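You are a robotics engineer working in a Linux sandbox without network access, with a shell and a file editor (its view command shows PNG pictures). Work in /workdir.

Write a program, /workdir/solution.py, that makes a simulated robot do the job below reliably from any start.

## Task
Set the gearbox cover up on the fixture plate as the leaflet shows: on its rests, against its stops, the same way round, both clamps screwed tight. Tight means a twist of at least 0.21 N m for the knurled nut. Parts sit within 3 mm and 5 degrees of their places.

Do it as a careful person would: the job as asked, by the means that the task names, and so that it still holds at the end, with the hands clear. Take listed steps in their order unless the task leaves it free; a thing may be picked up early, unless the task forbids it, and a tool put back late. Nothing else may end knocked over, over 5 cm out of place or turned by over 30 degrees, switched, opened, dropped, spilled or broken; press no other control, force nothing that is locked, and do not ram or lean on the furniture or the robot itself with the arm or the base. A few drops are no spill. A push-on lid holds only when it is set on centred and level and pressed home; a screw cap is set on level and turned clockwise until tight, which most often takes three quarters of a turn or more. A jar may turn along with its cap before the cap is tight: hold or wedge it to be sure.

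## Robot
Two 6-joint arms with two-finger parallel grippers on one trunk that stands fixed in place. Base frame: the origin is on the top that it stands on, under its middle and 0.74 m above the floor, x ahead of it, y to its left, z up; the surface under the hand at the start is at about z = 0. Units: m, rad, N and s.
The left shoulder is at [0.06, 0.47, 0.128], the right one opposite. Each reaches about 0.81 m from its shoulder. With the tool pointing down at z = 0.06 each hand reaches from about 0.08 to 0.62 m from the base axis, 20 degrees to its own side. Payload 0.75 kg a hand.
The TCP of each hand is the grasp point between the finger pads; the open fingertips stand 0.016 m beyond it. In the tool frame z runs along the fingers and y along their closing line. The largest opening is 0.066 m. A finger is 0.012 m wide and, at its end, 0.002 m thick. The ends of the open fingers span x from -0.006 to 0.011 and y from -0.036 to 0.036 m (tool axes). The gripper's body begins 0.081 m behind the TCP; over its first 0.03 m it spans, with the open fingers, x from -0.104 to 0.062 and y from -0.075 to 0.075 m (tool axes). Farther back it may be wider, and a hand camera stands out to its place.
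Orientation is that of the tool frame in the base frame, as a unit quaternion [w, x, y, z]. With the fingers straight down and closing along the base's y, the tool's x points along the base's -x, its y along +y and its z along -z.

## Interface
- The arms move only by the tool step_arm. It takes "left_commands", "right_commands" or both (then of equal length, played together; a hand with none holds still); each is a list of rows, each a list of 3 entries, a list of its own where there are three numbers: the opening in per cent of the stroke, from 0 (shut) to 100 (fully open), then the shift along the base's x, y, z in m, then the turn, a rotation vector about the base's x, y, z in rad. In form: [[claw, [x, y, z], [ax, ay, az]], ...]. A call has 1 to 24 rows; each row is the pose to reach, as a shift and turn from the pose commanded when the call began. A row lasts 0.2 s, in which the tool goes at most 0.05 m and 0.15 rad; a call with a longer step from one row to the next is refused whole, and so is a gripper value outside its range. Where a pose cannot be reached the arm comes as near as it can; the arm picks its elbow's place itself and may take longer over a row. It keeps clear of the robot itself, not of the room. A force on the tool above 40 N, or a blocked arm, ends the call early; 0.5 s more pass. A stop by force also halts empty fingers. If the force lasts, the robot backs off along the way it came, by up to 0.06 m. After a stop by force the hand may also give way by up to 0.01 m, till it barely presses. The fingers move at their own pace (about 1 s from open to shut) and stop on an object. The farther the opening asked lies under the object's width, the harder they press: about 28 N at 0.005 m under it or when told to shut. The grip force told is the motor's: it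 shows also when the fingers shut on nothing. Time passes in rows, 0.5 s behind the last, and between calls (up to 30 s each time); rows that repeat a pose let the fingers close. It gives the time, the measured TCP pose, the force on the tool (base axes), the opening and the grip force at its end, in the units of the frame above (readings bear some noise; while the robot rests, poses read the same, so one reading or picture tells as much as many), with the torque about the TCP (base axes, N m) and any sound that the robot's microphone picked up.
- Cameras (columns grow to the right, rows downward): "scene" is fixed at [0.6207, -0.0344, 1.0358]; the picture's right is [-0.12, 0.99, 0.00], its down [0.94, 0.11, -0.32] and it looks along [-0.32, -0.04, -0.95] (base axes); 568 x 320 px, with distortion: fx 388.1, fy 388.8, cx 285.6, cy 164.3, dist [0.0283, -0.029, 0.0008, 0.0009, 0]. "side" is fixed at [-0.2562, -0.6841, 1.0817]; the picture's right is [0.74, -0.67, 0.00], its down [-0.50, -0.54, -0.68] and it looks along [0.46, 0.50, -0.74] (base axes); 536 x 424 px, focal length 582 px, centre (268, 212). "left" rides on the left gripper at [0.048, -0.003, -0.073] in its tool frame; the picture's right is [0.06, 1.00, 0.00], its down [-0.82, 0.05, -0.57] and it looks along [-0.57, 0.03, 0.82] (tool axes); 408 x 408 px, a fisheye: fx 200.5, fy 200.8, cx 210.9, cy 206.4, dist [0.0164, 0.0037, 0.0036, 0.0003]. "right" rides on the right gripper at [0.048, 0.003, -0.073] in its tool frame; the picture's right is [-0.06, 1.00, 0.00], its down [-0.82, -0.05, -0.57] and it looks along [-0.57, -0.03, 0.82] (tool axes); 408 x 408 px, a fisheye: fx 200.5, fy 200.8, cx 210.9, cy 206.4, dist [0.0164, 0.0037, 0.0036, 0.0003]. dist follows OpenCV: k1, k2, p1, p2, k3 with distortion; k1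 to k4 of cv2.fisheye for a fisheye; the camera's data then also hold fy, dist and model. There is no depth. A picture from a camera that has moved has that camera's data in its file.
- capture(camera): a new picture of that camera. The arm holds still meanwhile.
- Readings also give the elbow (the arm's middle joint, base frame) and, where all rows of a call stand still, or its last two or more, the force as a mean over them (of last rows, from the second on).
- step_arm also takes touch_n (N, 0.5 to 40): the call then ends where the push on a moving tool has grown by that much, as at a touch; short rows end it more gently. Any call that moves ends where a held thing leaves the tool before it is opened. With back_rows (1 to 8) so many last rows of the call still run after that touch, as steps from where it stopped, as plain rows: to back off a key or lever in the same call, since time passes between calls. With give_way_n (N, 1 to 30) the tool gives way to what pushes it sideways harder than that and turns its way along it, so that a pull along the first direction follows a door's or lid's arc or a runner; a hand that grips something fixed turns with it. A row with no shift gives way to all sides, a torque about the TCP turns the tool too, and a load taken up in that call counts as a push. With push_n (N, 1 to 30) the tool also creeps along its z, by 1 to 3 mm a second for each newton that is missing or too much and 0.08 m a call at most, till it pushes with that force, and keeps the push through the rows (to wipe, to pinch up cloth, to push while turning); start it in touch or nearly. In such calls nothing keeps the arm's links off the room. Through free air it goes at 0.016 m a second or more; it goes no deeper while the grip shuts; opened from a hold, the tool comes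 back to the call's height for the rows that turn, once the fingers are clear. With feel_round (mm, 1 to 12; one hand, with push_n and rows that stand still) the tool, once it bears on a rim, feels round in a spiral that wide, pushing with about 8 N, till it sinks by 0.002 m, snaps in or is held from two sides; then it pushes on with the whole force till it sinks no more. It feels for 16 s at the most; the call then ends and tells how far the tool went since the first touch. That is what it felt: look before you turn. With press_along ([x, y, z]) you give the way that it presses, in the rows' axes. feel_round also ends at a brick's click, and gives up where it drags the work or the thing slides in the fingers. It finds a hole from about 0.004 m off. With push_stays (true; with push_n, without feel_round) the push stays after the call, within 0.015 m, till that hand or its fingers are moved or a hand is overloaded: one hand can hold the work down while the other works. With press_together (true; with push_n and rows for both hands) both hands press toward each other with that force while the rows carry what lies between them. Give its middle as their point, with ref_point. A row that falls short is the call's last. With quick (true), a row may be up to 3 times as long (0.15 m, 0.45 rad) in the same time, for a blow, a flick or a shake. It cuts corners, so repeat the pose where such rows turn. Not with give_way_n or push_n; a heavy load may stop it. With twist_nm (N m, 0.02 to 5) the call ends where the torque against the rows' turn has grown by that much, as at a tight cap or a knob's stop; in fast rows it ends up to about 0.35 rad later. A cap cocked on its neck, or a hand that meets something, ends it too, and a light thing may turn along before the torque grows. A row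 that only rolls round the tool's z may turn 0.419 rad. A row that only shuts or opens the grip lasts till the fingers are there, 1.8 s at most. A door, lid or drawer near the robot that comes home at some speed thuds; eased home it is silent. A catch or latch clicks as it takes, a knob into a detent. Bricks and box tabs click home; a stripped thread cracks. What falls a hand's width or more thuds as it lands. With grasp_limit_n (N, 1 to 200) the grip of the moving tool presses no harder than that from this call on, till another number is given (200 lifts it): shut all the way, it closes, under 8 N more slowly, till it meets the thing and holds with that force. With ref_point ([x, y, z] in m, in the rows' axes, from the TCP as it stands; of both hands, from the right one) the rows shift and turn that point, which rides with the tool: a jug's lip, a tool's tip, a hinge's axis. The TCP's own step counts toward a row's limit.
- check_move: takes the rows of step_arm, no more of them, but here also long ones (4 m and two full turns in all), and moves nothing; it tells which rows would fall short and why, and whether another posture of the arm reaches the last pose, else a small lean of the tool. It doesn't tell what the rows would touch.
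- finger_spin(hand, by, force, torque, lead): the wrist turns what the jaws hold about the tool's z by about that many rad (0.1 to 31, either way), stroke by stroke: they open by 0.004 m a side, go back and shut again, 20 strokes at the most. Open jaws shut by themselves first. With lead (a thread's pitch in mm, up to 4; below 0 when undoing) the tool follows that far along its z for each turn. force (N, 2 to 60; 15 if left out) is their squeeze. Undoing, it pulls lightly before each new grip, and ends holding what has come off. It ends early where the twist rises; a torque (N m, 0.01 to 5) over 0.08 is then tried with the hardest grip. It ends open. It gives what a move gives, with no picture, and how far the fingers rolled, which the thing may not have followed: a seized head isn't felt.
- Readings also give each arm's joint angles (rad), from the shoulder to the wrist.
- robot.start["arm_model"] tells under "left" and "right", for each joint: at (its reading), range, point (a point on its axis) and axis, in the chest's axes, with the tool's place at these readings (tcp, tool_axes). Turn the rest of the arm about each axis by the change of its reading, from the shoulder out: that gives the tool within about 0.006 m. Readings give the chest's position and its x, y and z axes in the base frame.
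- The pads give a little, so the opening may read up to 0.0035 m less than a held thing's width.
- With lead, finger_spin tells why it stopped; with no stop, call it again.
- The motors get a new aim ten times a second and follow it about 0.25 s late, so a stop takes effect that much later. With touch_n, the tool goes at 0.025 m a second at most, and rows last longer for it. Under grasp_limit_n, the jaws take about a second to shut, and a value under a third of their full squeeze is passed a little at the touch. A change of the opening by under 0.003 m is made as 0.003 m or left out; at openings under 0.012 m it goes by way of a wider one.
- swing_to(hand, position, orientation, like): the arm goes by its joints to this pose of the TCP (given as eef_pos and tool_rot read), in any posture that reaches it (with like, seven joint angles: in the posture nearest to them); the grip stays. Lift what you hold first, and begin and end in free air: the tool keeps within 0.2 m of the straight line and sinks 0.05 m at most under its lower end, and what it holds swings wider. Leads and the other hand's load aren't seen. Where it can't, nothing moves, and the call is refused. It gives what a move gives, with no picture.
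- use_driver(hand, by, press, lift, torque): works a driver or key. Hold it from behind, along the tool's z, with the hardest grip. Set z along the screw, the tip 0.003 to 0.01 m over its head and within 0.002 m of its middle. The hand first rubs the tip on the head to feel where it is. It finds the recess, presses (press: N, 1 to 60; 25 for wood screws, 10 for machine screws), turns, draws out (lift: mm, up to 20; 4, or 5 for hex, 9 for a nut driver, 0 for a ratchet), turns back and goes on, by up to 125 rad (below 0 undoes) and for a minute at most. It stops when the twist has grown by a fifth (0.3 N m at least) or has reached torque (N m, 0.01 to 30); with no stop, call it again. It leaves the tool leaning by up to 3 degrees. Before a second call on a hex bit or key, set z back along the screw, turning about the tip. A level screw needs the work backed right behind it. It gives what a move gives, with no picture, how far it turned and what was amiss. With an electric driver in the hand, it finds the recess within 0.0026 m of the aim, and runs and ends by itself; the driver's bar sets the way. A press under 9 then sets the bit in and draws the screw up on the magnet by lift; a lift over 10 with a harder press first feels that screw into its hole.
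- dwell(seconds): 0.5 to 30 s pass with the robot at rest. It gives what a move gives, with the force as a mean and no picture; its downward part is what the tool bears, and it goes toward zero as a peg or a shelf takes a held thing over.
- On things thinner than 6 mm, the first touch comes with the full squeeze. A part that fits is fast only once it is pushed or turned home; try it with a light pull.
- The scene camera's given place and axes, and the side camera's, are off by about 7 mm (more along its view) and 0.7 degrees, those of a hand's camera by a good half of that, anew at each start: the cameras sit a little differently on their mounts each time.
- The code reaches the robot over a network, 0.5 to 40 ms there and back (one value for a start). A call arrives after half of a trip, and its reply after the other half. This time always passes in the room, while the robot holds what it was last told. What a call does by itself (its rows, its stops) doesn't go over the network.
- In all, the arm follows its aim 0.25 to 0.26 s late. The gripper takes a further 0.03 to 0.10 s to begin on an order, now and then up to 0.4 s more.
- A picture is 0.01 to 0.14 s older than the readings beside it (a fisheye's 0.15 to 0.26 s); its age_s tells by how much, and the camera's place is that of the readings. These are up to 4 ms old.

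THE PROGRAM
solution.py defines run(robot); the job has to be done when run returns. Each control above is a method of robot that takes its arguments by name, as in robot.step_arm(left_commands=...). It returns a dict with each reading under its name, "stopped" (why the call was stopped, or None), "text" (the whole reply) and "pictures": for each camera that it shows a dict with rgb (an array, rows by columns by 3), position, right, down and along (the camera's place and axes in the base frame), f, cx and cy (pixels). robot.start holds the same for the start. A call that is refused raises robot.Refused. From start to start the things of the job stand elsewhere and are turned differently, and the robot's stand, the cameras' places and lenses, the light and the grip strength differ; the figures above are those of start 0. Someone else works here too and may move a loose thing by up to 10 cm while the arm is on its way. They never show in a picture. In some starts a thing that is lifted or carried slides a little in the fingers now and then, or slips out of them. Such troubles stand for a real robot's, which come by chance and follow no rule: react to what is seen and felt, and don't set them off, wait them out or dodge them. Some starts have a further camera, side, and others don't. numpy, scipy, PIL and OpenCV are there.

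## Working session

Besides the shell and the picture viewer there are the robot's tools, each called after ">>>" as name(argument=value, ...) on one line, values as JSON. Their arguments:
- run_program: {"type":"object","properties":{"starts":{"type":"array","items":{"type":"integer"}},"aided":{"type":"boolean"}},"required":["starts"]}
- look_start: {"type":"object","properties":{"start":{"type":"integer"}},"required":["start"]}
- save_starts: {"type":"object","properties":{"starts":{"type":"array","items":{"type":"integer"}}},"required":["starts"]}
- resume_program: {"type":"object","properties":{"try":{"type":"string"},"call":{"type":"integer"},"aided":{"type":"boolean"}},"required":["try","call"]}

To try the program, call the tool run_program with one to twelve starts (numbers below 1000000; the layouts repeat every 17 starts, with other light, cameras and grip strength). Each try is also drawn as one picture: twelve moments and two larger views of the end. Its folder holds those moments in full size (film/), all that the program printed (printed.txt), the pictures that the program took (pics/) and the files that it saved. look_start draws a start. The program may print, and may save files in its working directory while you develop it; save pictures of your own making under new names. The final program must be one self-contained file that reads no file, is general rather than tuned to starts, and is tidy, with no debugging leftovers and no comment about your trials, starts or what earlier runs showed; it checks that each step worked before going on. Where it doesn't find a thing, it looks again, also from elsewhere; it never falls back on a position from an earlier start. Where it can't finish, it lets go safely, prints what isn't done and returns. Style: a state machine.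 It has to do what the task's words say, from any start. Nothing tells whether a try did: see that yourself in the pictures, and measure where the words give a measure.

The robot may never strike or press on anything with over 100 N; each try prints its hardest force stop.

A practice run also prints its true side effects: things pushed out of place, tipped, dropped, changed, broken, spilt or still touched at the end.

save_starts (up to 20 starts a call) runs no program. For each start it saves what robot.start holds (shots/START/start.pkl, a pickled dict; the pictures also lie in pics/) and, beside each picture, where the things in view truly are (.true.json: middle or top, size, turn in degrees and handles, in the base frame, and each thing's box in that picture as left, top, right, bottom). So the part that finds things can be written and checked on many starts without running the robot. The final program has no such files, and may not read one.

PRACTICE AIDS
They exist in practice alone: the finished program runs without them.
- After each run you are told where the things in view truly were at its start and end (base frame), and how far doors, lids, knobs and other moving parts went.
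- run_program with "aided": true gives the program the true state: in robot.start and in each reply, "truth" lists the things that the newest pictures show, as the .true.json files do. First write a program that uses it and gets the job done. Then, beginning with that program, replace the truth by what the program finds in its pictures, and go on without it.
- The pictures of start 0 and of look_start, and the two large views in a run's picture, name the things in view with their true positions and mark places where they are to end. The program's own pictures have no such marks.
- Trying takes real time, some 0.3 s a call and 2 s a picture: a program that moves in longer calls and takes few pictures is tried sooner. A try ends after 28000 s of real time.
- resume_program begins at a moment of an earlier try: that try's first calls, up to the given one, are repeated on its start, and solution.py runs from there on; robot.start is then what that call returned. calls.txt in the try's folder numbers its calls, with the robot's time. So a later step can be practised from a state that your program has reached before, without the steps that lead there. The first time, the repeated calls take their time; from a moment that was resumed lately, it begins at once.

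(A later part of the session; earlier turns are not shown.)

```bash
cd /workdir && cat src/a_base.py src/b_arm.py
```

```text
"""Set the gearbox cover up on the fixture plate: rests, stops, cover, clamps, nuts.

The program is a state machine (class Job). It first calibrates both arms and their cameras on the
plate's grid of holes. From then on it looks, chooses the first step of the leaflet that is still
open, fetches a part for it, fits the part and checks the result.

Lengths are in metres, angles in radians, and a pose is a 4 x 4 matrix in the base frame.
"""
import itertools
import math
from dataclasses import dataclass, field
from enum import Enum, auto
from functools import cache, cached_property

import cv2
import numpy as np
from scipy.optimize import least_squares
from scipy.spatial import cKDTree

# ----------------------------------------------------------------------------------------------
# Geometry
# ----------------------------------------------------------------------------------------------

MM = 0.001
DEG = math.pi / 180
EX, EY, EZ = np.eye(3)
inv = np.linalg.inv
norm = np.linalg.norm


def unit(vector):
    return vector / (norm(vector, axis=-1, keepdims=True) + 1e-12)


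def shift(*offset):
    """The pose that shifts by a vector, or by x, y and z."""
    pose = np.eye(4)
    pose[:3, 3] = np.ravel(offset)
    return pose


def turn(vector):
    """The pose that turns about the origin by a rotation vector."""
    pose = np.eye(4)
    pose[:3, :3] = cv2.Rodrigues(np.array(vector, float))[0]
    return pose


def turn_vector(pose):
    return cv2.Rodrigues(pose[:3, :3])[0].ravel()


def twist(vector):
    """The pose for six numbers: a shift and a rotation vector."""
    return shift(vector[:3]) @ turn(vector[3:])


def untwist(pose):
    return np.r_[pose[:3, 3], turn_vector(pose)]


def difference(start, end):
    """The shift and the turn, along the base's axes, that lead from one pose to another."""
    return np.r_[end[:3, 3] - start[:3, 3], turn_vector(end @ inv(start))]


def displaced(pose, change):
    """The inverse of difference."""
    return shift(pose[:3, 3] + change[:3]) @ turn(change[3:]) @ shift(-pose[:3, 3]) @ pose


def carried(pose, points):
    """Points given in a pose's own frame, in the frame that the pose is given in."""
    return np.asarray(points) @ pose[:3, :3].T + pose[:3, 3]


def axes_pose(x, y, z, position):
    left, _, right = np.linalg.svd(np.column_stack([x, y, z]))
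    pose = shift(position)
    pose[:3, :3] = left @ right
    return pose


def along_axis(axis, position):
    """A pose with the given z axis, for round things."""
    axis = unit(np.asarray(axis, float))
    side = unit(np.cross(EZ, axis)) if abs(axis[2]) < 0.95 else unit(np.cross(axis, EX))
    return axes_pose(np.cross(side, axis), side, axis, position)


def angle_between(first, second):
    return math.acos(np.clip(unit(first) @ unit(second), -1, 1))


def heading(pose):
    return math.atan2(pose[1, 0], pose[0, 0])


def levelled(pose, height):
    return shift(pose[0, 3], pose[1, 3], height) @ turn(EZ * heading(pose))


def gauss_newton(residual, size, rounds=3):
    """The small vector that minimises a nearly linear residual."""
    vector = np.zeros(size)
    for _ in range(rounds):
        value = residual(vector)
        slope = np.column_stack([(residual(vector + 3e-5 * e) - value) / 3e-5 for e in np.eye(size)])
        vector = vector - np.linalg.solve(slope.T @ slope + 1e-6 * np.eye(size), slope.T @ value)
    return vector


@dataclass
class Solid:
    """A box, or a cylinder along its z, given by its middle and its half sizes."""
    pose: np.ndarray
    half: np.ndarray
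    round: bool = False

    def placed(self, pose):
        return Solid(pose @ self.pose, self.half, self.round)

    def distance(self, points):
        """Signed distance of points from the surface."""
        local = np.abs((points - self.pose[:3, 3]) @ self.pose[:3, :3])
        if self.round:
            over = np.stack([np.hypot(local[..., 0], local[..., 1]), local[..., 2]], -1) - self.half[1:]
        else:
            over = local - self.half
        return norm(np.maximum(over, 0), axis=-1) + np.minimum(over.max(-1), 0)

    def edges(self, eye, spacing):
        """Points on the edges and outlines that face an eye, and the edges' directions there."""
        eye, half, lines, points, tangents = carried(inv(self.pose), eye), self.half, [], [], []
        if self.round:
            around = np.linspace(0, 2 * math.pi, max(10, round(2 * math.pi * half[0] / spacing)), endpoint=False)
            radial = np.column_stack([np.cos(around), np.sin(around), 0 * around])
            for end in (1, -1) if half[2] else (1,):
                shown = radial[(radial @ eye > half[0]) | (end * eye[2] > half[2]) | (half[2] == 0)]
                points.append(shown * half[0] + end * half[2] * EZ)
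                tangents.append(shown[:, [1, 0, 2]] * [-1, 1, 0])
            if norm(eye[:2]) > half[0]:
                bearings = math.atan2(eye[1], eye[0]) + math.acos(half[0] / norm(eye[:2])) * np.array([1, -1])
                lines = [(2, half[0] * np.array([math.cos(b), math.sin(b), 0])) for b in bearings]
        else:
            for axis, signs in itertools.product(range(3), itertools.product((1, -1), repeat=2)):
                corner = np.insert(signs, axis, 0)
                if (corner * eye > half).any():
                    lines.append((axis, corner * half))
        for axis, middle in lines:
            steps = np.linspace(-1, 1, round(2 * half[axis] / spacing) + 2)[1:-1, None]
            points.append(middle + steps * half[axis] * np.eye(3)[axis])
            tangents.append(np.ones_like(steps) * np.eye(3)[axis])
        return carried(self.pose, np.vstack(points)), np.vstack(tangents) @ self.pose[:3, :3].T

    def skin(self, spacing):
        """Points all over the surface."""
        ticks = [np.linspace(-h, h, math.ceil(2 * h / spacing) + 1) for h in self.half]
        if self.round:
            around = np.linspace(0, 2 * math.pi, math.ceil(2 * math.pi * self.half[0] / spacing) + 4)
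            points = [(self.half[0] * math.cos(a), self.half[0] * math.sin(a), z)
                      for a in around for z in ticks[2]]
        else:
            points = [p for p in itertools.product(*ticks) if np.isclose(np.abs(p), self.half).any()]
        return carried(self.pose, points)


def box(x, y, z):
    """A box from its ranges in millimetres."""
    ranges = np.array([x, y, z]) * MM
    return Solid(shift(ranges.mean(1)), np.ptp(ranges, axis=1) / 2)


def cylinder(diameter, z, at=(0, 0)):
    """An upright cylinder from its diameter, its range of z and its place, in millimetres."""
    half = np.array([diameter, diameter, z[1] - z[0]]) * MM / 2
    return Solid(shift(np.array([*at, np.mean(z)]) * MM), half, True)


class Setback(Exception):
    """A step did not work out; the job recovers and tries again."""


# ----------------------------------------------------------------------------------------------
# Arms
# ----------------------------------------------------------------------------------------------

SHOULDER = np.array([0.06, 0.47, 0.1282])
ELBOW_OFFSET, LINK, HAND_LENGTH = 0.05955, 0.3, 0.1998
JOINT_LOW = np.array([-3.0, -1.7, 0.45, -3.0, 0.25, -3.0])
JOINT_HIGH = np.array([3.0, 1.17, 3.0, 3.0, 2.14, 3.0])
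LEVER = np.array([0.5, 0.5, 0.35, 0.2, 0.2, 0.05])  # about how far a joint moves the fingers per radian
STROKE = 0.066
# Typical errors of the joint readings, of the place of an arm's foot, and of its camera's mount.
BUILD_ERRORS = np.r_[np.array([0.5, 0.5, 0.5, 3, 3, 3]) * DEG,
                     np.array([7, 7, 2]) * MM, [0.5 * DEG] * 3, np.array([4, 4, 6]) * MM, [0.5 * DEG] * 3]

# Sections of a finger in the tool frame, in millimetres: z, lowest x, highest x, thickness.
FINGER = np.array([[16.5, -2.5, 7, 2], [0, -7.5, 11, 7], [-40, -20, 22, 20], [-57, -25, 27, 29],
                   [-81, -25, 27, 29]]) * MM
HAND_BODY = [box((-30, 32), (-75, 75), (-111, -81)), box((-104, -30), (-23, 23), (-135, -88)),
             box((32, 62), (-16, 16), (-105, -73)), cylinder(90, (-240, -111))]
BODY_POINTS = np.vstack([solid.skin(12 * MM) for solid in HAND_BODY])


def within_limits(joints):
    return bool((joints > JOINT_LOW).all() and (joints < JOINT_HIGH).all())


def finger_sections(opening, side, depths):
    """The four corners of one finger (side is 1 or -1) at each of some values of the tool's z."""
    low, high, thick = (np.interp(-depths, -FINGER[:, 0], FINGER[:, k]) for k in (1, 2, 3))
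    corners = [(x, side * (opening / 2 + y), depths) for x in (low, high) for y in (0 * thick, thick)]
    return np.array(corners).transpose(2, 0, 1)


@cache
def finger_points(opening):
    depths = np.r_[16.5:-20:-4, -20:-82:-8] * MM
    corners = np.vstack([finger_sections(opening, side, depths) for side in (1, -1)])
    return np.vstack([corners, (corners + corners[:, [2, 3, 0, 1]]) / 2,
                      (corners + corners[:, [1, 0, 3, 2]]) / 2]).reshape(-1, 3)


def quaternion_pose(quaternion, position):
    w, vector = quaternion[0], np.array(quaternion[1:])
    return shift(position) @ turn(unit(vector) * 2 * math.atan2(norm(vector), w))


def pose_quaternion(pose):
    vector = turn_vector(pose)
    return [math.cos(norm(vector) / 2), *(unit(vector) * math.sin(norm(vector) / 2)).tolist()]


class Link:
    """The connection to the robot, with the latest readings of both arms."""

    def __init__(self, robot):
        self.robot = robot
        self.readings = robot.start

    def call(self, control, **arguments):
        try:
            self.readings = getattr(self.robot, control)(**arguments)
        except self.robot.Refused as refusal:
            raise Setback(f"{control} was refused: {refusal}") from refusal
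        return self.readings


class Arm:
    """One arm. Its poses are true ones: the readings are corrected by the calibration, which gives
    an offset for each joint, the true place of the arm's foot, and the camera's mount.

    Friction makes each joint trail its aim by an amount that depends on the way it turns. The arm
    keeps learning these amounts and lets the aims lead by them.
    """

    def __init__(self, link, name):
        self.link, self.name = link, name
        self.side = 1 if name == "left" else -1
        self.shoulder = SHOULDER * [1, self.side, 1]
        self.nominal_mount = inv(self.read_pose()) @ picture_pose(link.robot.start["pictures"][name])
        self.adjust(np.zeros(len(BUILD_ERRORS)))
        self.lead = np.array([[3.5, -4, 3, 6, 6, 6], [-3.5, -35, -11, -6, -6, -6]]) * 1e-3
        self.cast = np.zeros(2, np.float32)   # the tint that the camera gives to grey things
        self.aim = None
        self.opening = STROKE

    # Kinematics

    def adjust(self, calibration):
        """Take a calibration, given in multiples of the typical errors."""
        errors = calibration * BUILD_ERRORS
        self.offset = errors[:6]
        self.foot = shift(self.shoulder) @ twist(errors[6:12]) @ shift(-self.shoulder)
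        self.mount = self.nominal_mount @ twist(errors[12:])

    def nominal_pose(self, joints):
        swivel = turn(EZ * joints[0])
        forearm = swivel @ turn(EY * (joints[1] + joints[2]))
        elbow = carried(swivel @ turn(EY * joints[1]), [ELBOW_OFFSET, 0, LINK])
        wrist = turn(EZ * joints[3]) @ turn(EY * joints[4]) @ turn(EZ * joints[5])
        return shift(self.shoulder + elbow) @ forearm @ shift(EZ * LINK) @ wrist @ shift(EZ * HAND_LENGTH)

    def nominal_joints(self, pose):
        x, y, z = pose[:3, 3] - pose[:3, 2] * HAND_LENGTH - self.shoulder
        upper, slant = math.hypot(ELBOW_OFFSET, LINK), math.atan2(ELBOW_OFFSET, LINK)
        bend = math.acos(min(1.0, (x * x + y * y + z * z - upper ** 2 - LINK ** 2) / (2 * upper * LINK)))
        swivel = math.atan2(y, x)
        lean = (math.atan2(math.hypot(x, y), z) - slant
                - math.atan2(LINK * math.sin(bend), upper + LINK * math.cos(bend)))
        wrist = (turn(EZ * swivel) @ turn(EY * (lean + bend + slant))).T @ pose
        return np.array([swivel, lean, bend + slant, math.atan2(wrist[1, 2], wrist[0, 2]),
                         math.acos(np.clip(wrist[2, 2], -1, 1)), math.atan2(wrist[2, 1], -wrist[2, 0])])

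    def forward(self, joints):
        return self.foot @ self.nominal_pose(joints + self.offset)

    def inverse(self, pose):
        return self.nominal_joints(inv(self.foot) @ pose) - self.offset

    def strain(self, pose):
        """0 for an easy posture, 1 or more near the limits, infinite out of reach."""
        joints = self.inverse(pose)
        if not within_limits(joints):
            return math.inf
        near = [(1.15 - joints[2]) / 0.45, (abs(joints[3]) - 1.8) / 0.9, (abs(joints[5]) - 2.4) / 0.4,
                (0.9 - joints[4]) / 0.5, (joints[4] - 1.9) / 0.2, (joints[1] - 0.95) / 0.2]
        return float((np.maximum(near, 0) ** 2).sum())

    def line(self, start, end, spacing=20 * MM):
        """Joint values along a straight way, or None where the arm cannot follow it."""
        change = difference(start, end)
        count = max(1, math.ceil(max(norm(change[:3]), norm(change[3:]) * 0.25) / spacing))
        path = np.array([self.inverse(displaced(start, change * k / count)) for k in range(count + 1)])
        smooth = np.abs(np.diff(path, axis=0)).max() < 0.6
        return list(path[1:]) if smooth and all(map(within_limits, path[1:])) else None

    # Readings

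    def reading(self, name):
        return self.link.readings[f"{self.name}_{name}"]

    def read_pose(self):
        return quaternion_pose(self.reading("tool_rot"), self.reading("eef_pos"))

    @property
    def joints(self):
        return self.nominal_joints(self.read_pose())

    @property
    def pose(self):
        return self.forward(self.joints)

    @property
    def width(self):
        return self.reading("width")

    def look(self):
        picture = self.link.robot.capture(camera=self.name)["pictures"][self.name]
        return View(picture, self)

    # Motion

    def send(self, changes, **options):
        """One call with a row for each change of the commanded pose. Tells of a stop."""
        claw = float(np.clip(100 * self.opening / STROKE, 0, 100))
        rows = [[claw, change[:3].tolist(), change[3:].tolist()] for change in changes]
        stopped = self.link.call("step_arm", **{f"{self.name}_commands": rows}, **options)["stopped"]
        self.aim = self.read_pose() if stopped else displaced(self.aim, changes[-1])
        return stopped

    def play(self, aims, **options):
        """Run through commanded poses, in as many rows and calls as that takes. Tells of a stop."""
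        poses, last = [], self.aim
        for aim in aims:
            change = difference(last, aim)
            count = max(1, math.ceil(max(norm(change[:3]) / 0.045, norm(change[3:]) / 0.14)))
            poses += [displaced(last, change * (k + 1) / count) for k in range(count)]
            last = aim
        while poses:
            changes = [difference(self.aim, pose) for pose in poses[:24]]
            count = next((k for k, change in enumerate(changes) if norm(change[3:]) > 2.5), len(changes))
            if self.send(changes[:count], **options):
                return self.link.readings["stopped"]
            poses = poses[count:]
        return None

    def follow(self, path, learn=True, **options):
        """Go through joint values, with the aims leading against friction. Tells of a stop."""
        at, aim = self.joints, self.nominal_joints(self.aim)
        way, aims = np.zeros(6), []
        for joints in path:
            moves = np.abs(joints - at) * LEVER > 0.25 * MM
            way = np.where(moves, np.sign(joints - at), way)
            at = np.where(moves, joints, at)
            aim = np.where(moves, at + np.where(way > 0, *self.lead), aim)
            aims.append(self.nominal_pose(aim))
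        stopped = self.play(aims + aims[-1:], **options)
        if learn and not stopped:
            found = aim - self.joints
            for row, sign in enumerate((1, -1)):
                change = np.clip(found - self.lead[row], -0.008, 0.008)
                self.lead[row] += 0.6 * change * (way == sign)
        return stopped

    def go(self, path, **options):
        if path is None:
            raise Setback(f"the {self.name} arm cannot follow a planned way")
        stopped = self.follow(path, **options)
        if stopped:
            raise Setback(f"the {self.name} arm was stopped: {stopped}")

    def move(self, pose, spacing=20 * MM, **options):
        self.go(self.line(self.pose, pose, spacing), **options)

    def settle(self, pose, tolerance=0.5 * MM, spacing=10 * MM):
        """Move to a pose in free air, and correct till the fingers are there."""
        for attempt in range(9):
            self.move(pose, spacing)
            miss = norm(difference(self.pose, pose)[:3] * [1, 1, 0.6])
            if miss < tolerance * (1 + 0.15 * attempt):
                break
            if miss > max(4.5, 14 - 2.5 * attempt) * MM:
                raise Setback(f"something is in the way of the {self.name} hand")

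    @property
    def slack_aim(self):
        """The aim under which the arm stays where it is and presses on nothing."""
        return self.nominal_pose(self.joints + self.lead.mean(0))

    def grip(self, opening):
        """Set the fingers' opening and wait till they are there."""
        self.opening = opening
        self.play([self.slack_aim] * 3)

    def relax(self):
        """Let up, by a command that does not depend on the aim before it."""
        self.aim = self.slack_aim
        self.link.call("swing_to", hand=self.name, position=self.aim[:3, 3].tolist(),
                       orientation=pose_quaternion(self.aim), like=list(self.reading("joint angles")))

    def roll(self, angle, pace, **options):
        """Turn the last joint alone to an angle, by a pace per row. Tells of a stop."""
        while abs(angle - self.nominal_joints(self.aim)[5]) > 0.01:
            left = angle - self.nominal_joints(self.aim)[5]
            count = math.ceil(abs(left) / pace)
            turns = np.outer(np.linspace(0, left, count + 1)[1:25], self.aim[:3, 2])
            if self.send([np.r_[0, 0, 0, vector] for vector in turns], **options):
                return self.link.readings["stopped"]
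        return None

    def feel_round(self):
        """Press the load down and feel round for the hole that it bears beside."""
        self.send([np.zeros(6)] * 3, push_n=7, feel_round=4, press_along=[0, 0, -1])
        self.relax()
```

```bash
cd /workdir && cat src/e_parts.py src/g_world.py src/h_plan.py
```

```text
# ----------------------------------------------------------------------------------------------
# The things on the table. Each part's z points up when it is fitted. A pin's frame lies under its
# head, that of all else in the underside; cover and clamps are fitted with the plate's axes.
# ----------------------------------------------------------------------------------------------

@dataclass(eq=False)
class Kind:
    name: str
    colour: str
    solids: list                                # the main body comes first
    marks: list = field(default_factory=list)   # further edges that show: holes and spots
    spacing: float = 2.5 * MM                   # of the points in its outline
    count: int = 1
    entry: float = 0.0                          # how high over its seat it meets what guides it there
    sag: float = 0.0                            # how far a hand sinks under its weight

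    @cached_property
    def skin(self):
        return np.vstack([solid.skin(2 * self.spacing) for solid in self.solids])

    @property
    def round(self):
        return self.solids[0].round

    @property
    def middle(self):
        return self.solids[0].pose[:3, 3]


def circle(diameter, z, at=(0, 0)):
    return cylinder(diameter, (z, z), at)


PEG = 10 * MM
REST = Kind("rest", "brass", [cylinder(15.5, (0, 16)), cylinder(6, (-10, 0))], count=3, entry=PEG)
STOP = Kind("stop", "red", [cylinder(18.2, (0, 32)), cylinder(6, (-10, 0))], count=3, entry=PEG)
COVER = Kind("cover", "grey", [box((-64.7, 64.7), (-27, 27), (0, 18)), cylinder(31, (18, 26), at=(17, 0))],
             [circle(19, 26, at=(17, 0))] + [circle(6, 18, at=(x, y)) for x in (-58.5, 58.5) for y in (-21, 21)],
             spacing=4 * MM, entry=45 * MM, sag=13 * MM)
CLAMP = Kind("clamp", "blue", [box((-9, 9), (-29.5, 26), (34, 42)), box((-9, 9), (-29.5, -20), (0, 34))],
             [circle(9, 42)], spacing=3 * MM, count=2, entry=27 * MM)
TOE_DOWN = -36.5 * DEG * EX   # how a clamp tips over where nothing bears its toe
NUT = Kind("nut", "steel", [cylinder(27.2, (5, 15)), cylinder(14, (0, 5))], [circle(9, 15), circle(9, 0)],
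           count=2, entry=19 * MM)
THREAD_LENGTH = 7.5 * MM   # a nut drops over the stud's plain tip to this height over its seat
PART_KINDS = (COVER, CLAMP, STOP, REST, NUT)   # the easiest to recognise come first

BOARD = Kind("board", "wood", [box((-160, 160), (-350, 350), (0, 12))]
             + [cylinder(18, (12, 23), at=(x, y)) for x in (-45, 20) for y in (175, 230, 285)], spacing=8 * MM)
HOLDER = Kind("clamp holder", "grey", [box((-40, 40), (-65, 65), (0, 8))]
              + [cylinder(6, (8, 48), at=(0, y)) for y in (-40, 40)]
              + [box((12, 26), (y - 9, y + 9), (8, 42)) for y in (-40, 40)], spacing=5 * MM)
LEAFLET_LEAN = turn(EY * 28 * DEG)
LEAFLET = Kind("leaflet", "grey", [box((0, 1), (-210, 210), (0, 292)).placed(LEAFLET_LEAN)], spacing=10 * MM)
PLATE = Kind("plate", "grey", [box((-122, 122), (-84, 84), (-22, 0))]
             + [cylinder(7, (0, 61), hole(name)[:2] / MM) for name in STUD_HOLES])


@dataclass(eq=False)
class Thing:
    kind: Kind
    pose: np.ndarray
    score: float = 0.0        # how well it matched the pictures
    confirmed: bool = False   # by a look from close by

    @property
    def middle(self):
        return carried(self.pose, self.kind.middle)

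    @property
    def tilt(self):
        return angle_between(self.pose[:3, 2], EZ)

    @property
    def solids(self):
        return [solid.placed(self.pose) for solid in self.kind.solids]

    def matches(self, other, distance=2.5 * MM, angle=4 * DEG):
        """Whether two things are alike, and in the same place and attitude."""
        turned = (angle_between(self.pose[:3, 2], other.pose[:3, 2]) if self.kind.round
                  else norm(difference(self.pose, other.pose)[3:]))
        return self.kind is other.kind and norm(self.middle - other.middle) < distance and turned < angle

    def overlaps(self, other):
        return min(self.solids[0].distance(other.middle), other.solids[0].distance(self.middle)) < 3 * MM


# ----------------------------------------------------------------------------------------------
# What is known of the table, and ways round it
# ----------------------------------------------------------------------------------------------

TABLE = box((-1000, 2000), (-2000, 2000), (-100, 0))
STANDS = [cylinder(110, (0, 30)), cylinder(50, (0, 1100))] + [   # of the scene camera and of the arms
    cylinder(diameter, (0, height), (60, y)) for diameter, height in ((205, 25), (130, 190)) for y in (-470, 470)]
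UNSURVEYED = [box((150, 700), (-520, 420), (0, 100)), box((500, 700), (-300, 230), (0, 280))]
HOLDER_PLACE, LEAFLET_PLACE = np.array([[60, -230, 12], [171, 25, 0]]) * MM   # roughly, from the board's middle
LEAFLET_STAND = box((0, 110), (-212, 212), (0, 294)).placed(LEAFLET_LEAN)
FINGER_ROOM = box((-25, 27), (-62, 62), (-81, 17))
CRUISE = 66 * MM   # fingers and load travel at least this high, above any loose part
# Scores of a match that is worth a close look, that is believed after one, and that needs none.
LEAST_SCORE, SURE_SCORE, GOOD_SCORE = 0.3, 0.43, 0.62
DOWN = turn(EY * math.pi)


def lowered(yaw, pitch=0.0, roll=0.0):
    """The tool pointing down; with a positive pitch, the fingers swing away from the camera's side."""
    return turn(EZ * yaw) @ turn(-EY * pitch) @ turn(EX * roll) @ DOWN


class World:
    """The plate, the furniture and the parts, as they were last seen."""

    def __init__(self, arms):
        self.arms = arms
        self.plate = None
        self.board = self.holder = None
        self.anchor = None   # where the plate was when the furniture was found
        self.furniture = list(UNSURVEYED)
        self.sites, self.loose = [], []
        self.refuted = []   # supposed parts that a close look did not confirm

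    @property
    def fitted(self):
        return [site.part for site in self.sites if site.part]

    @property
    def parts(self):
        return self.loose + self.fitted

    @property
    def next_site(self):
        return next((site for site in self.sites if not site.done), None)

    @property
    def shoved(self):
        """Whether the plate has moved so far that the board may have gone along."""
        return norm(difference(self.anchor, self.plate) * [1, 1, 0, 0, 0, 0.2]) > 4 * MM

    def on_plate(self, thing):
        return bool((np.abs(carried(inv(self.plate), thing.middle)[:2]) < PLATE_HALF).all())

    def move_plate(self, pose):
        """Take a new pose of the plate; what is on it goes along."""
        pose = levelled(pose, PLATE_TOP)
        for thing in filter(self.on_plate, self.sites + self.parts):
            thing.pose = pose @ inv(self.plate) @ thing.pose
        self.plate = pose

    def track_plate(self, view):
        """Follow the plate, which stands loose, by the holes that a view shows."""
        for offset in sorted(grid((-8 * MM, 9 * MM), (-8 * MM, 9 * MM), 4 * MM).reshape(-1, 3), key=norm):
            seen = measure_plate(view, shift(offset) @ self.plate, CLOSELY, 6)
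            if seen:
                self.move_plate(seen.pose)
                return

    def obstacles(self, arm=None, without=()):
        """Everything that an arm's hand must not meet."""
        solids = [TABLE] + STANDS + self.furniture
        if self.plate is not None:
            solids += Thing(PLATE, self.plate).solids
        solids += [solid for part in self.parts if part not in without for solid in part.solids]
        for other in self.arms:
            if arm is not None and other is not arm:
                solids += [solid.placed(other.pose) for solid in HAND_BODY + [FINGER_ROOM]]
        return solids

    def floors(self, place):
        """The heights that a part near a place may rest on."""
        heights = []
        for slab in (Thing(PLATE, self.plate), self.holder, self.board):
            body = slab.solids[0]
            off = (np.abs(carried(inv(body.pose), place)) - body.half)[:2].max()
            if off < 12 * MM:
                heights.append(body.pose[2, 3] + body.half[2])
            if off < -12 * MM:
                return heights
        return heights + [0.0]

    def board_spots(self):
        return carried(self.board.pose, grid((-0.14, 0.15), (-0.32, 0.33), 0.02, BOARD_TOP).reshape(-1, 3))

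    def find_furniture(self, views):
        ground = grid((0.0, 0.8), (-0.65, 0.65), 4 * MM, BOARD_TOP)
        contrast = colour_map(views, "wood", ground) - colour_map(views, "blue", ground)
        cover = cv2.blur(contrast, tuple(np.round(BOARD.solids[0].half[:2] / (2 * MM)).astype(int).tolist()))
        guess = shift(ground.reshape(-1, 3)[cover.argmax()] * [1, 1, 0])

        def found(kind, poses, radius):
            fits = [thing for thing in matches(kind, poses, views, radius, 2 * MM, 2) if thing.score > 0.25]
            if not fits:
                raise Setback(f"the {kind.name} was not found")
            return Thing(kind, max(fits, key=lambda thing: thing.score).pose)

        board = found(BOARD, [guess @ turn(EZ * k * DEG) for k in range(-4, 5)], 16 * MM)
        board.pose = levelled(board.pose, 0)
        holder = found(HOLDER, [board.pose @ shift(HOLDER_PLACE)], 30 * MM)
        leaflet = found(LEAFLET, [board.pose @ shift(LEAFLET_PLACE)], 80 * MM)
        self.board, self.holder, self.anchor = board, holder, self.plate
        self.furniture = board.solids + holder.solids + [LEAFLET_STAND.placed(leaflet.pose)]

    def best_views(self, views, place):
        """The nearest few views in which neither a hand nor the leaflet hides a place."""
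        patch = place + grid((-8 * MM, 9 * MM), (-8 * MM, 9 * MM), 8 * MM)
        distances = {view: norm(view.pose[:3, 3] - place) for view in views if view.shows(patch).mean() > 0.7
                     and gap(self.furniture[-1:], np.linspace(place, view.pose[:3, 3], 40)) > 0}
        nearest = sorted(distances, key=distances.get)[:4]
        return [view for view in nearest if distances[view] < 1.8 * distances[nearest[0]]]

    def identify(self, kind, place, views, radius=8 * MM):
        """The part of a kind that the views show near a place, if any."""
        views = self.best_views(views, place)
        fits = matches(kind, resting_poses(kind, place, self.floors(place)), views, radius)
        seats = [Thing(kind, pose) for pose in self.seats(kind)]
        fits += [refined(seat, views, SETTLED) for seat in seats if norm((seat.middle - place)[:2]) < 2 * radius]
        fits = [part for part in fits if part.score > LEAST_SCORE
                and gap(self.furniture + STANDS, part.solids[0].skin(6 * MM)) > -4 * MM]
        return max(fits, key=lambda part: self.credit(part) + 0.08 * any(map(part.matches, seats)), default=None)

    def seats(self, kind):
        """The free places of the fixture that take a kind of part."""
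        poses = [site.pose for site in self.sites if site.kind is kind and not site.part]
        if kind in (REST, STOP):
            return [self.plate @ shift(hole(name)) for name in SPARE_HOLES] + poses
        return [shift(EZ * THREAD_LENGTH * k / 3) @ pose for pose in poses for k in range(4 if kind is NUT else 1)]

    def credit(self, part):
        """How much to believe in a part: less far from the board, and as one was sought in vain."""
        return (part.score - 1.2 * self.board.solids[0].distance(part.middle)
                - 0.12 * sum(part.matches(other, 6 * MM, 25 * DEG) for other in self.refuted))

    def find_parts(self, kind, views, known, region):
        """The parts of a kind that the views show in a region, besides the known parts."""
        found, tried, spots = [], 0, colour_spots(kind, views, region)
        if self.next_site and self.next_site.kind is kind:
            spots.insert(0, (self.next_site.middle, 1.0))
        for spot, clearness in spots:
            sure = sum(part.kind is kind and part.score > GOOD_SCORE for part in known + found)
            if tried > kind.count + 9 or (sure >= kind.count and clearness < 0.45):
                break
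            taken = [solid for part in known + found for solid in part.solids] + self.furniture[-1:] + STANDS
            if gap(taken + (self.board.solids[1:] if kind is NUT else []), spot[None]) < 2 * MM:
                continue
            tried += 1
            part = self.identify(kind, spot, views)
            if part is not None and not any(part.overlaps(other) for other in known):
                rivals = [other for other in found if part.overlaps(other)]
                if all(part.score > other.score for other in rivals):
                    found = [other for other in found if other not in rivals] + [part]
        return found

    def gone(self, part, views):
        """Whether views with a clear sight of a part's place show that it is no longer there."""
        others = [solid for other in self.parts if other is not part for solid in other.solids]
        clear = [view for view in self.best_views(views, part.middle)
                 if gap(others, np.linspace(part.middle, view.pose[:3, 3], 40)) > 4 * MM]
        return len(clear) > 0 and colour_share(part, clear) < 0.12

    def update(self, views, region):
        """Bring the loose parts in a region (ranges of x and y) up to date with some views."""
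        def inside(part):
            return all(low < value < high for value, (low, high) in zip(part.middle, region))

        self.loose = [part for part in self.loose if not (inside(part) and self.gone(part, views))]
        known = self.fitted + [part for part in self.loose if not inside(part)]
        for part in filter(inside, self.loose):
            seen = refined(part, self.best_views(views, part.middle), STANDING if part.tilt < 2 * DEG else LYING)
            if seen.score > GOOD_SCORE:
                part.pose, part.score = seen.pose, seen.score
                known.append(part)
        for kind in PART_KINDS:
            wanted = kind.count - sum(part.kind is kind for part in self.fitted)
            found = self.find_parts(kind, views, known, region) if wanted else []
            old = [part for part in self.loose if part.kind is kind and not any(map(part.overlaps, found))]
            best = sorted(found + old, key=self.credit, reverse=True)[:wanted]
            self.loose = [part for part in self.loose if part.kind is not kind] + best
            known += [part for part in best if part.score > SURE_SCORE and part not in known]


def gap(solids, points, limit=0.05):
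    """The least distance between points and solids, as far as it is under a limit."""
    middle = points.mean(0)
    radius = norm(points - middle, axis=1).max()
    near = [solid for solid in solids if solid.distance(middle) < radius + limit]
    return min([limit] + [solid.distance(points).min() for solid in near])


def hand_gap(solids, pose, tips):
    """The room around a hand; tips are the points of its fingers and of what they hold."""
    return min(gap(solids, carried(pose, tips)), gap(solids, carried(pose, BODY_POINTS)) - 5 * MM)
< truncated lines 291-317 >
...is None:
            continue
        begin, end = arm.inverse(first), arm.inverse(second)
        count = math.ceil(max(np.abs(end - begin) / [0.05, 0.05, 0.07, 0.1, 0.1, 0.12]) + 1e-6)
        path = up + list(np.linspace(begin, end, count + 1)[1:]) + down
        rooms, wishes = np.array([(hand_gap(solids, pose, tips), wanted(pose)) for pose in map(arm.forward, path)]).T
        spare = (rooms - wishes).min()
        if spare >= 0:
            return path
        if rooms.min() > least and spare > most + 0.5 * MM:
            best, most = path, spare
    return best


def vantage(arm, orientation, point, distance, above=10 * DEG):
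    """The tool pose from which the camera sees a point a little off its axis, clear of the fingers."""
    sight = carried(arm.mount, np.array([0, -math.sin(above), math.cos(above)]) * distance)
    return shift(point) @ orientation @ shift(-sight)


def spread(entries, distance, count):
    """Choose entries that lie far apart, beginning with the first."""
    chosen = entries[:1]
    while len(chosen) < min(count, len(entries)):
        chosen.append(max(entries, key=lambda entry: min(distance(entry, other) for other in chosen)))
    return chosen


SIGHTING_SCATTER = np.array([0.35 * MM] * 3 + [0.12 * DEG] * 3)


def calibration_poses(arm, world, count=10):
    """Views of the plate that together tell the most about an arm that is not yet calibrated."""
    solids, tips, size = world.obstacles(arm), finger_points(STROKE), len(BUILD_ERRORS)
    poses = [vantage(arm, lowered(yaw * DEG, pitch * DEG, roll * DEG), world.plate[:3, 3], distance)
             for yaw, pitch, roll, distance
             in itertools.product(range(0, 360, 30), (-45, -15, 15), (-30, 0, 30), (0.18, 0.3))]
    postures = [arm.inverse(pose) for pose in poses if arm.strain(pose) < 0.7 and hand_gap(solids, pose, tips) > 0.025]
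    local = [inv(arm.forward(joints) @ arm.mount) @ world.plate for joints in postures]
    slopes = np.zeros((len(postures), 6, size))
    for k, step in enumerate(0.05 * np.eye(size)):
        arm.adjust(step)
        slopes[..., k] = [difference(world.plate, arm.forward(joints) @ arm.mount @ seen) / SIGHTING_SCATTER / 0.05
                          for joints, seen in zip(postures, local)]
    arm.adjust(np.zeros(size))
    gains, known, chosen = slopes.transpose(0, 2, 1) @ slopes, np.eye(size), []
    for _ in range(count):
        best = np.argmax(np.linalg.slogdet(known + gains)[1])
        known, gains[best] = known + gains[best], 0
        chosen.append(postures[best])
    return [arm.forward(joints) for joints in sorted(chosen, key=lambda joints: joints[5])]


def calibrate(arms, sightings, plate):
    """Fit the arms' calibrations to sightings (arm, view, plate's pose) of the plate.

    Returns the plate's pose and the misfit of each sighting in standard deviations.
    """
    seen = [(arm, view.joints, inv(view.pose) @ pose) for arm, view, pose in sightings]

    def misfits(vector):
        for arm, calibration in zip(arms, vector[3:].reshape(len(arms), -1)):
            arm.adjust(calibration)
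        pose = plate @ shift(*vector[:2] * MM, 0) @ turn(EZ * vector[2] * DEG)
        return pose, np.array([difference(pose, arm.forward(joints) @ arm.mount @ local) / SIGHTING_SCATTER
                               for arm, joints, local in seen])

    fit = least_squares(lambda vector: np.r_[misfits(vector)[1].ravel(), vector[3:]],
                        np.zeros(3 + len(BUILD_ERRORS) * len(arms)), loss="soft_l1", f_scale=2.0, max_nfev=40)
    pose, errors = misfits(fit.x)
    return pose, np.sqrt((errors ** 2).mean(1))


# ----------------------------------------------------------------------------------------------
# Planning: which hand takes a part how, and by which way the part gets to its site
# ----------------------------------------------------------------------------------------------

STEEPEST_TILT = 48 * DEG   # of a hand that works near the table
HANDOVER_COST, STAGING_COST, LAYING_COST = 2.5, 2.0, 12.0
TILT_COST = 12   # per square radian, of a hand that fits a part: pressing bends a tilted wrist
MEETING_PLACES = [np.array([0.3, 0.0, height]) for height in (0.13, 0.17, 0.21, 0.25)]
PINCH = np.array([1.5, 0, 11]) * MM   # about where the pads press, in the tool frame
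BACK_OFF = shift(0, 0, -70 * MM)   # from a meeting of the hands, in the tool frame


@dataclass(eq=False)
class Grasp:
    pose: np.ndarray   # of the tool, in the part's frame
    width: float

    @property
    def slant(self):
        return angle_between(self.pose[:3, 2], -EZ)


def pinches(point, width, depth, pitches, yaws=(0,), roll=0, off_centre=1.5):
    """Grasps on a point of a part, which the fingertips pass by a depth (millimetres and degrees)."""
    contact = np.array([off_centre * MM, 0, FINGER[0, 0] - depth * MM])
    return [Grasp(shift(np.array(point) * MM) @ lowered(yaw * DEG, pitch * DEG, roll * DEG) @ shift(-contact),
                  width * MM) for yaw in yaws for pitch in pitches]


FROM_ABOVE = (0, 8, -8, 16, -16, 30, -30)
FROM_THE_SIDE = (60, -60, 90, -90, 120, -120, 180)
BY_THE_PEG = pinches((0, 0, -8), 6, 4.5, (105, -105, 120, -120)) + pinches((0, 0, -6.5), 6, 4, (180, 160, -160, 145, -145))
GRASPS = {
    REST: pinches((0, 0, 10), 16, 6, FROM_ABOVE) + BY_THE_PEG + pinches((0, 0, 8), 16, 4.5, FROM_THE_SIDE),
    STOP: pinches((0, 0, 19), 19, 8, FROM_ABOVE) + BY_THE_PEG + pinches((0, 0, 16), 19, 5, FROM_THE_SIDE),
    COVER: pinches((2, 0, 11), 55, 7, FROM_ABOVE, (0, 180)),
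    CLAMP: (pinches((0, -3, 38), 18, 7, (0, 15, -15, 30, -30), (90, 270))
            + pinches((0, 20, 38), 18, 5, (90, 110), (90,)) + pinches((0, 20, 38), 18, 5, (-90, -110), (270,))
            + pinches((0, 20, 38), 8, 6, (-15, 0, 15), (90, 270), roll=90)
            + pinches((0, -25, 8), 18, 5, (180, 160, -160), (90, 270))),
    NUT: (pinches((0, 0, 10), 28, 5, FROM_ABOVE + (45, -45), off_centre=0)
          + pinches((0, 0, 10), 28, 4.5, (90, -90, 105, -105, 150, -150, 180))),
}
HEEL_GRASPS = pinches((0, -23, 38), 18, 7, (0,), (90, 270))   # on a clamp that is under its nut


@dataclass
class Stance:
    """A hand at a part."""
    arm: Arm
    grasp: Grasp
    tool: np.ndarray
    opening: float   # of the fingers before they shut, or after they let go
    cost: float


@dataclass
class Way:
    """One trip of a part. Where the two stances belong to different arms, it is handed over.
    With no target, it is only laid down where it is easier to get at."""
    take: Stance
    put: Stance
    target: Thing
    cost: float


def spins(kind, step):
    """The turns about its z that leave a part as it is."""
    return [turn(EZ * angle * DEG) for angle in range(0, 360, step if kind.round else 360)]


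@cache
def pairings(kind, give, take):
    """Poses of a taking hand, in the frame of a giving one, in which the hands keep clear of each other."""
    def fingers(grasp):
        return np.vstack([finger_points(grasp.width + room * MM) for room in (0, 7, 14)])

    tips, whole = cKDTree(fingers(give)), cKDTree(np.vstack([fingers(give), BODY_POINTS]))
    poses = [inv(give.pose) @ spin @ take.pose for spin in spins(kind, 90)]
    return [pose for pose in poses if angle_between(pose[:3, 2], EZ) > 70 * DEG
            and tips.query(carried(pose, fingers(take)))[0].min() > 3.5 * MM
            and whole.query(carried(pose, BODY_POINTS))[0].min() > 20 * MM]


class Planner:
    """Finds the cheapest way for one part, in the world as it is now."""

    def __init__(self, world, part):
        self.world, self.part, self.kind = world, part, part.kind
        self.solids = world.obstacles(without=[part])
        self.stance = cache(self.best_stance)

    def best_stance(self, place, arm, grasp):
        """The easiest way for an arm to have a grasp on the part at a place, if there is one."""
        pose = along_axis(place.pose[:3, 2], place.pose[:3, 3]) if self.kind.round else place.pose
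        options = []
        for spin in spins(self.kind, 15):
            tool = pose @ spin @ grasp.pose
            tilt, twisted = angle_between(tool[:3, 2], -EZ), abs(tool[2, 1])
            if tilt < STEEPEST_TILT and (twisted < 0.1 or not self.kind.round):
                effort = arm.strain(tool) + 0.5 * arm.strain(shift(EZ * 40 * MM) @ tool)
                options.append((effort + 1.5 * tilt ** 2 + 0.02 * arm.inverse(tool)[5] ** 2, tool))
        best = None
        for effort, tool in sorted(options, key=lambda option: option[0]):
            if effort > (best.cost if best else 4.0):
                break
            for room, penalty in ((14 * MM, 0.0), (8 * MM, 0.8)):
                opening = min(STROKE, grasp.width + room)
                tips = np.vstack([finger_points(opening), finger_points(grasp.width)])
                clear = min(hand_gap(self.solids, shift(EZ * height * MM) @ tool, tips) for height in (4, 14, 28))
                cost = effort + penalty + (max(0.0, 6.5 * MM - clear) / (2 * MM)) ** 2
                if (clear > 1.5 * MM and (best is None or cost < best.cost)
                        and hand_gap(self.solids, tool, tips) > 0.5 * MM):
                    best = Stance(arm, grasp, tool, opening, cost)
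        return best

    def stances(self, place):
        found = (self.stance(place, arm, grasp) for arm in self.world.arms for grasp in GRASPS[self.kind])
        return [stance for stance in found if stance]

    def best_way(self, takes, target, final, handing=True):
        """The cheapest trip to a target that begins with one of some stances, if there is one."""
        ways = []
        for take in takes:
            puts = [self.stance(target, take.arm, take.grasp)]
            if handing and take.grasp.slant > 70 * DEG:
                puts += [put for put in self.stances(target)
                         if put.arm is not take.arm and pairings(self.kind, take.grasp, put.grasp)]
            for put in puts:
                if put and not (final and self.kind is NUT and put.grasp.slant > 6 * DEG):
                    ways.append(Way(take, put, target, take.cost + put.cost + HANDOVER_COST * (put.arm is not take.arm)
                                    + TILT_COST * put.grasp.slant ** 2 * self.world.on_plate(target)))
        return min(ways, key=lambda way: way.cost, default=None)

    def stages(self):
        """Free places where the part can be put down right side up, those that suit both arms first."""
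        world, kind = self.world, self.kind
        if kind in (REST, STOP):
            attitude, outline = np.eye(4), kind.skin[kind.skin[:, 2] >= 0]
            poses = [world.plate @ shift(hole(name)) for name in SPARE_HOLES]
        else:
            attitude = resting_pose(kind, turn(TOE_DOWN * (kind is CLAMP)), np.zeros(3), 0.0)
            outline, overhang = carried(attitude, kind.skin) * [1, 1, 0], (15 if kind is COVER else 1) * MM
            yaws = [0] if kind.round else np.arange(0, 360, 30) * DEG
            poses = [shift(spot) @ turn(EZ * yaw) for spot in world.board_spots() for yaw in yaws]
            poses = [pose for pose in poses if world.board.solids[0].distance(carried(pose, outline)).max() < overhang]
        poses.sort(key=lambda pose: max(norm(pose[:2, 3] - arm.shoulder[:2]) for arm in world.arms))
        free = (pose for pose in poses if gap(self.solids, carried(pose, outline + EZ * 9 * MM)) > 8 * MM)
        return [Thing(kind, pose @ attitude) for pose in itertools.islice(free, 10 if kind.round else 150)]

    def plan(self, takes, site, direct=True):
        """The first trip of the part toward its site: right there, or to a stage for a new grasp."""
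        best = self.best_way(takes, site, True) if direct else None
        if best is None or best.cost > STAGING_COST + best.take.cost:
            for stage in self.stages():
                first = self.best_way(takes, stage, False)
                onward = first and self.best_way(self.stances(stage), site, True, handing=False)
                if onward:
                    first.cost += onward.cost + STAGING_COST
                    best = first if best is None or first.cost < best.cost else best
                    if first.cost < first.take.cost + STAGING_COST + 0.7:
                        break
        ways = [Way(take, None, None, take.cost + LAYING_COST) for take in takes]
        return best or min(ways, key=lambda way: way.cost, default=None)

    def roomy_spot(self, arm, tips):
        """A tool pose that rests the points of a hand and its load on a roomy spot of the board."""
        attitude = arm.pose if angle_between(arm.pose[:3, 2], -EZ) < STEEPEST_TILT else DOWN
        standing = [solid for solid in self.solids if solid.pose[2, 3] > BOARD_TOP]
        options = []
        for spot, yaw in itertools.product(self.world.board_spots(), range(0, 360, 45)):
            pose = turn(EZ * yaw * DEG) @ attitude
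            pose[:3, 3] = spot - EZ * (tips @ pose[2, :3]).min()
            if arm.strain(pose) < 1:
                inside = -(np.abs(carried(inv(self.world.board.pose), spot)) - BOARD.solids[0].half)[:2].max()
                room = min(hand_gap(standing, pose, tips), inside, 30 * MM)
                options.append((arm.strain(pose) + 2 * norm(spot - MEETING_PLACES[0]) - 100 * room, room, pose))
        _, room, pose = min(options, key=lambda option: option[0], default=(0, 0, None))
        if room < 3 * MM:
            raise Setback(f"there is no room for the {self.kind.name} on the board")
        return pose

    def meeting(self, giver, give, taker, take):
        """The poses of the two hands for a handover."""
        angles = np.arange(-90, 91, 30) * DEG
        turns = [lowered(yaw * DEG, pitch, roll) for yaw in range(0, 360, 30) for pitch in angles for roll in angles]
        options = []
        for place, orientation in itertools.product(MEETING_PLACES, turns):
            here = shift(place) @ orientation
            effort = giver.strain(here) + 5 * place[2]
            for there in (here @ pairing for pairing in pairings(self.kind, give, take) if effort < 3):
                comfort = sum(0.03 * (arm.inverse(pose)[[3, 5]] ** 2).sum()
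                              for arm, pose in ((giver, here), (taker, there)))
                options.append((effort + taker.strain(there) + comfort, here, there))
        for effort, here, there in sorted(options, key=lambda option: option[0]):
            if effort < 6 and all(arm.strain(pose @ BACK_OFF) < 1.5 and self.apart(arm, pose)
                                  and hand_gap(self.solids, pose, finger_points(STROKE)) > 20 * MM
                                  for arm, pose in ((giver, here), (taker, there))):
                return here, there
        raise Setback("the hands find no way to meet")

    @staticmethod
    def apart(arm, pose):
        """Whether an arm's wrist stays on its own side."""
        return arm.side * (pose[1, 3] - pose[1, 2] * HAND_LENGTH) > 0.04
```

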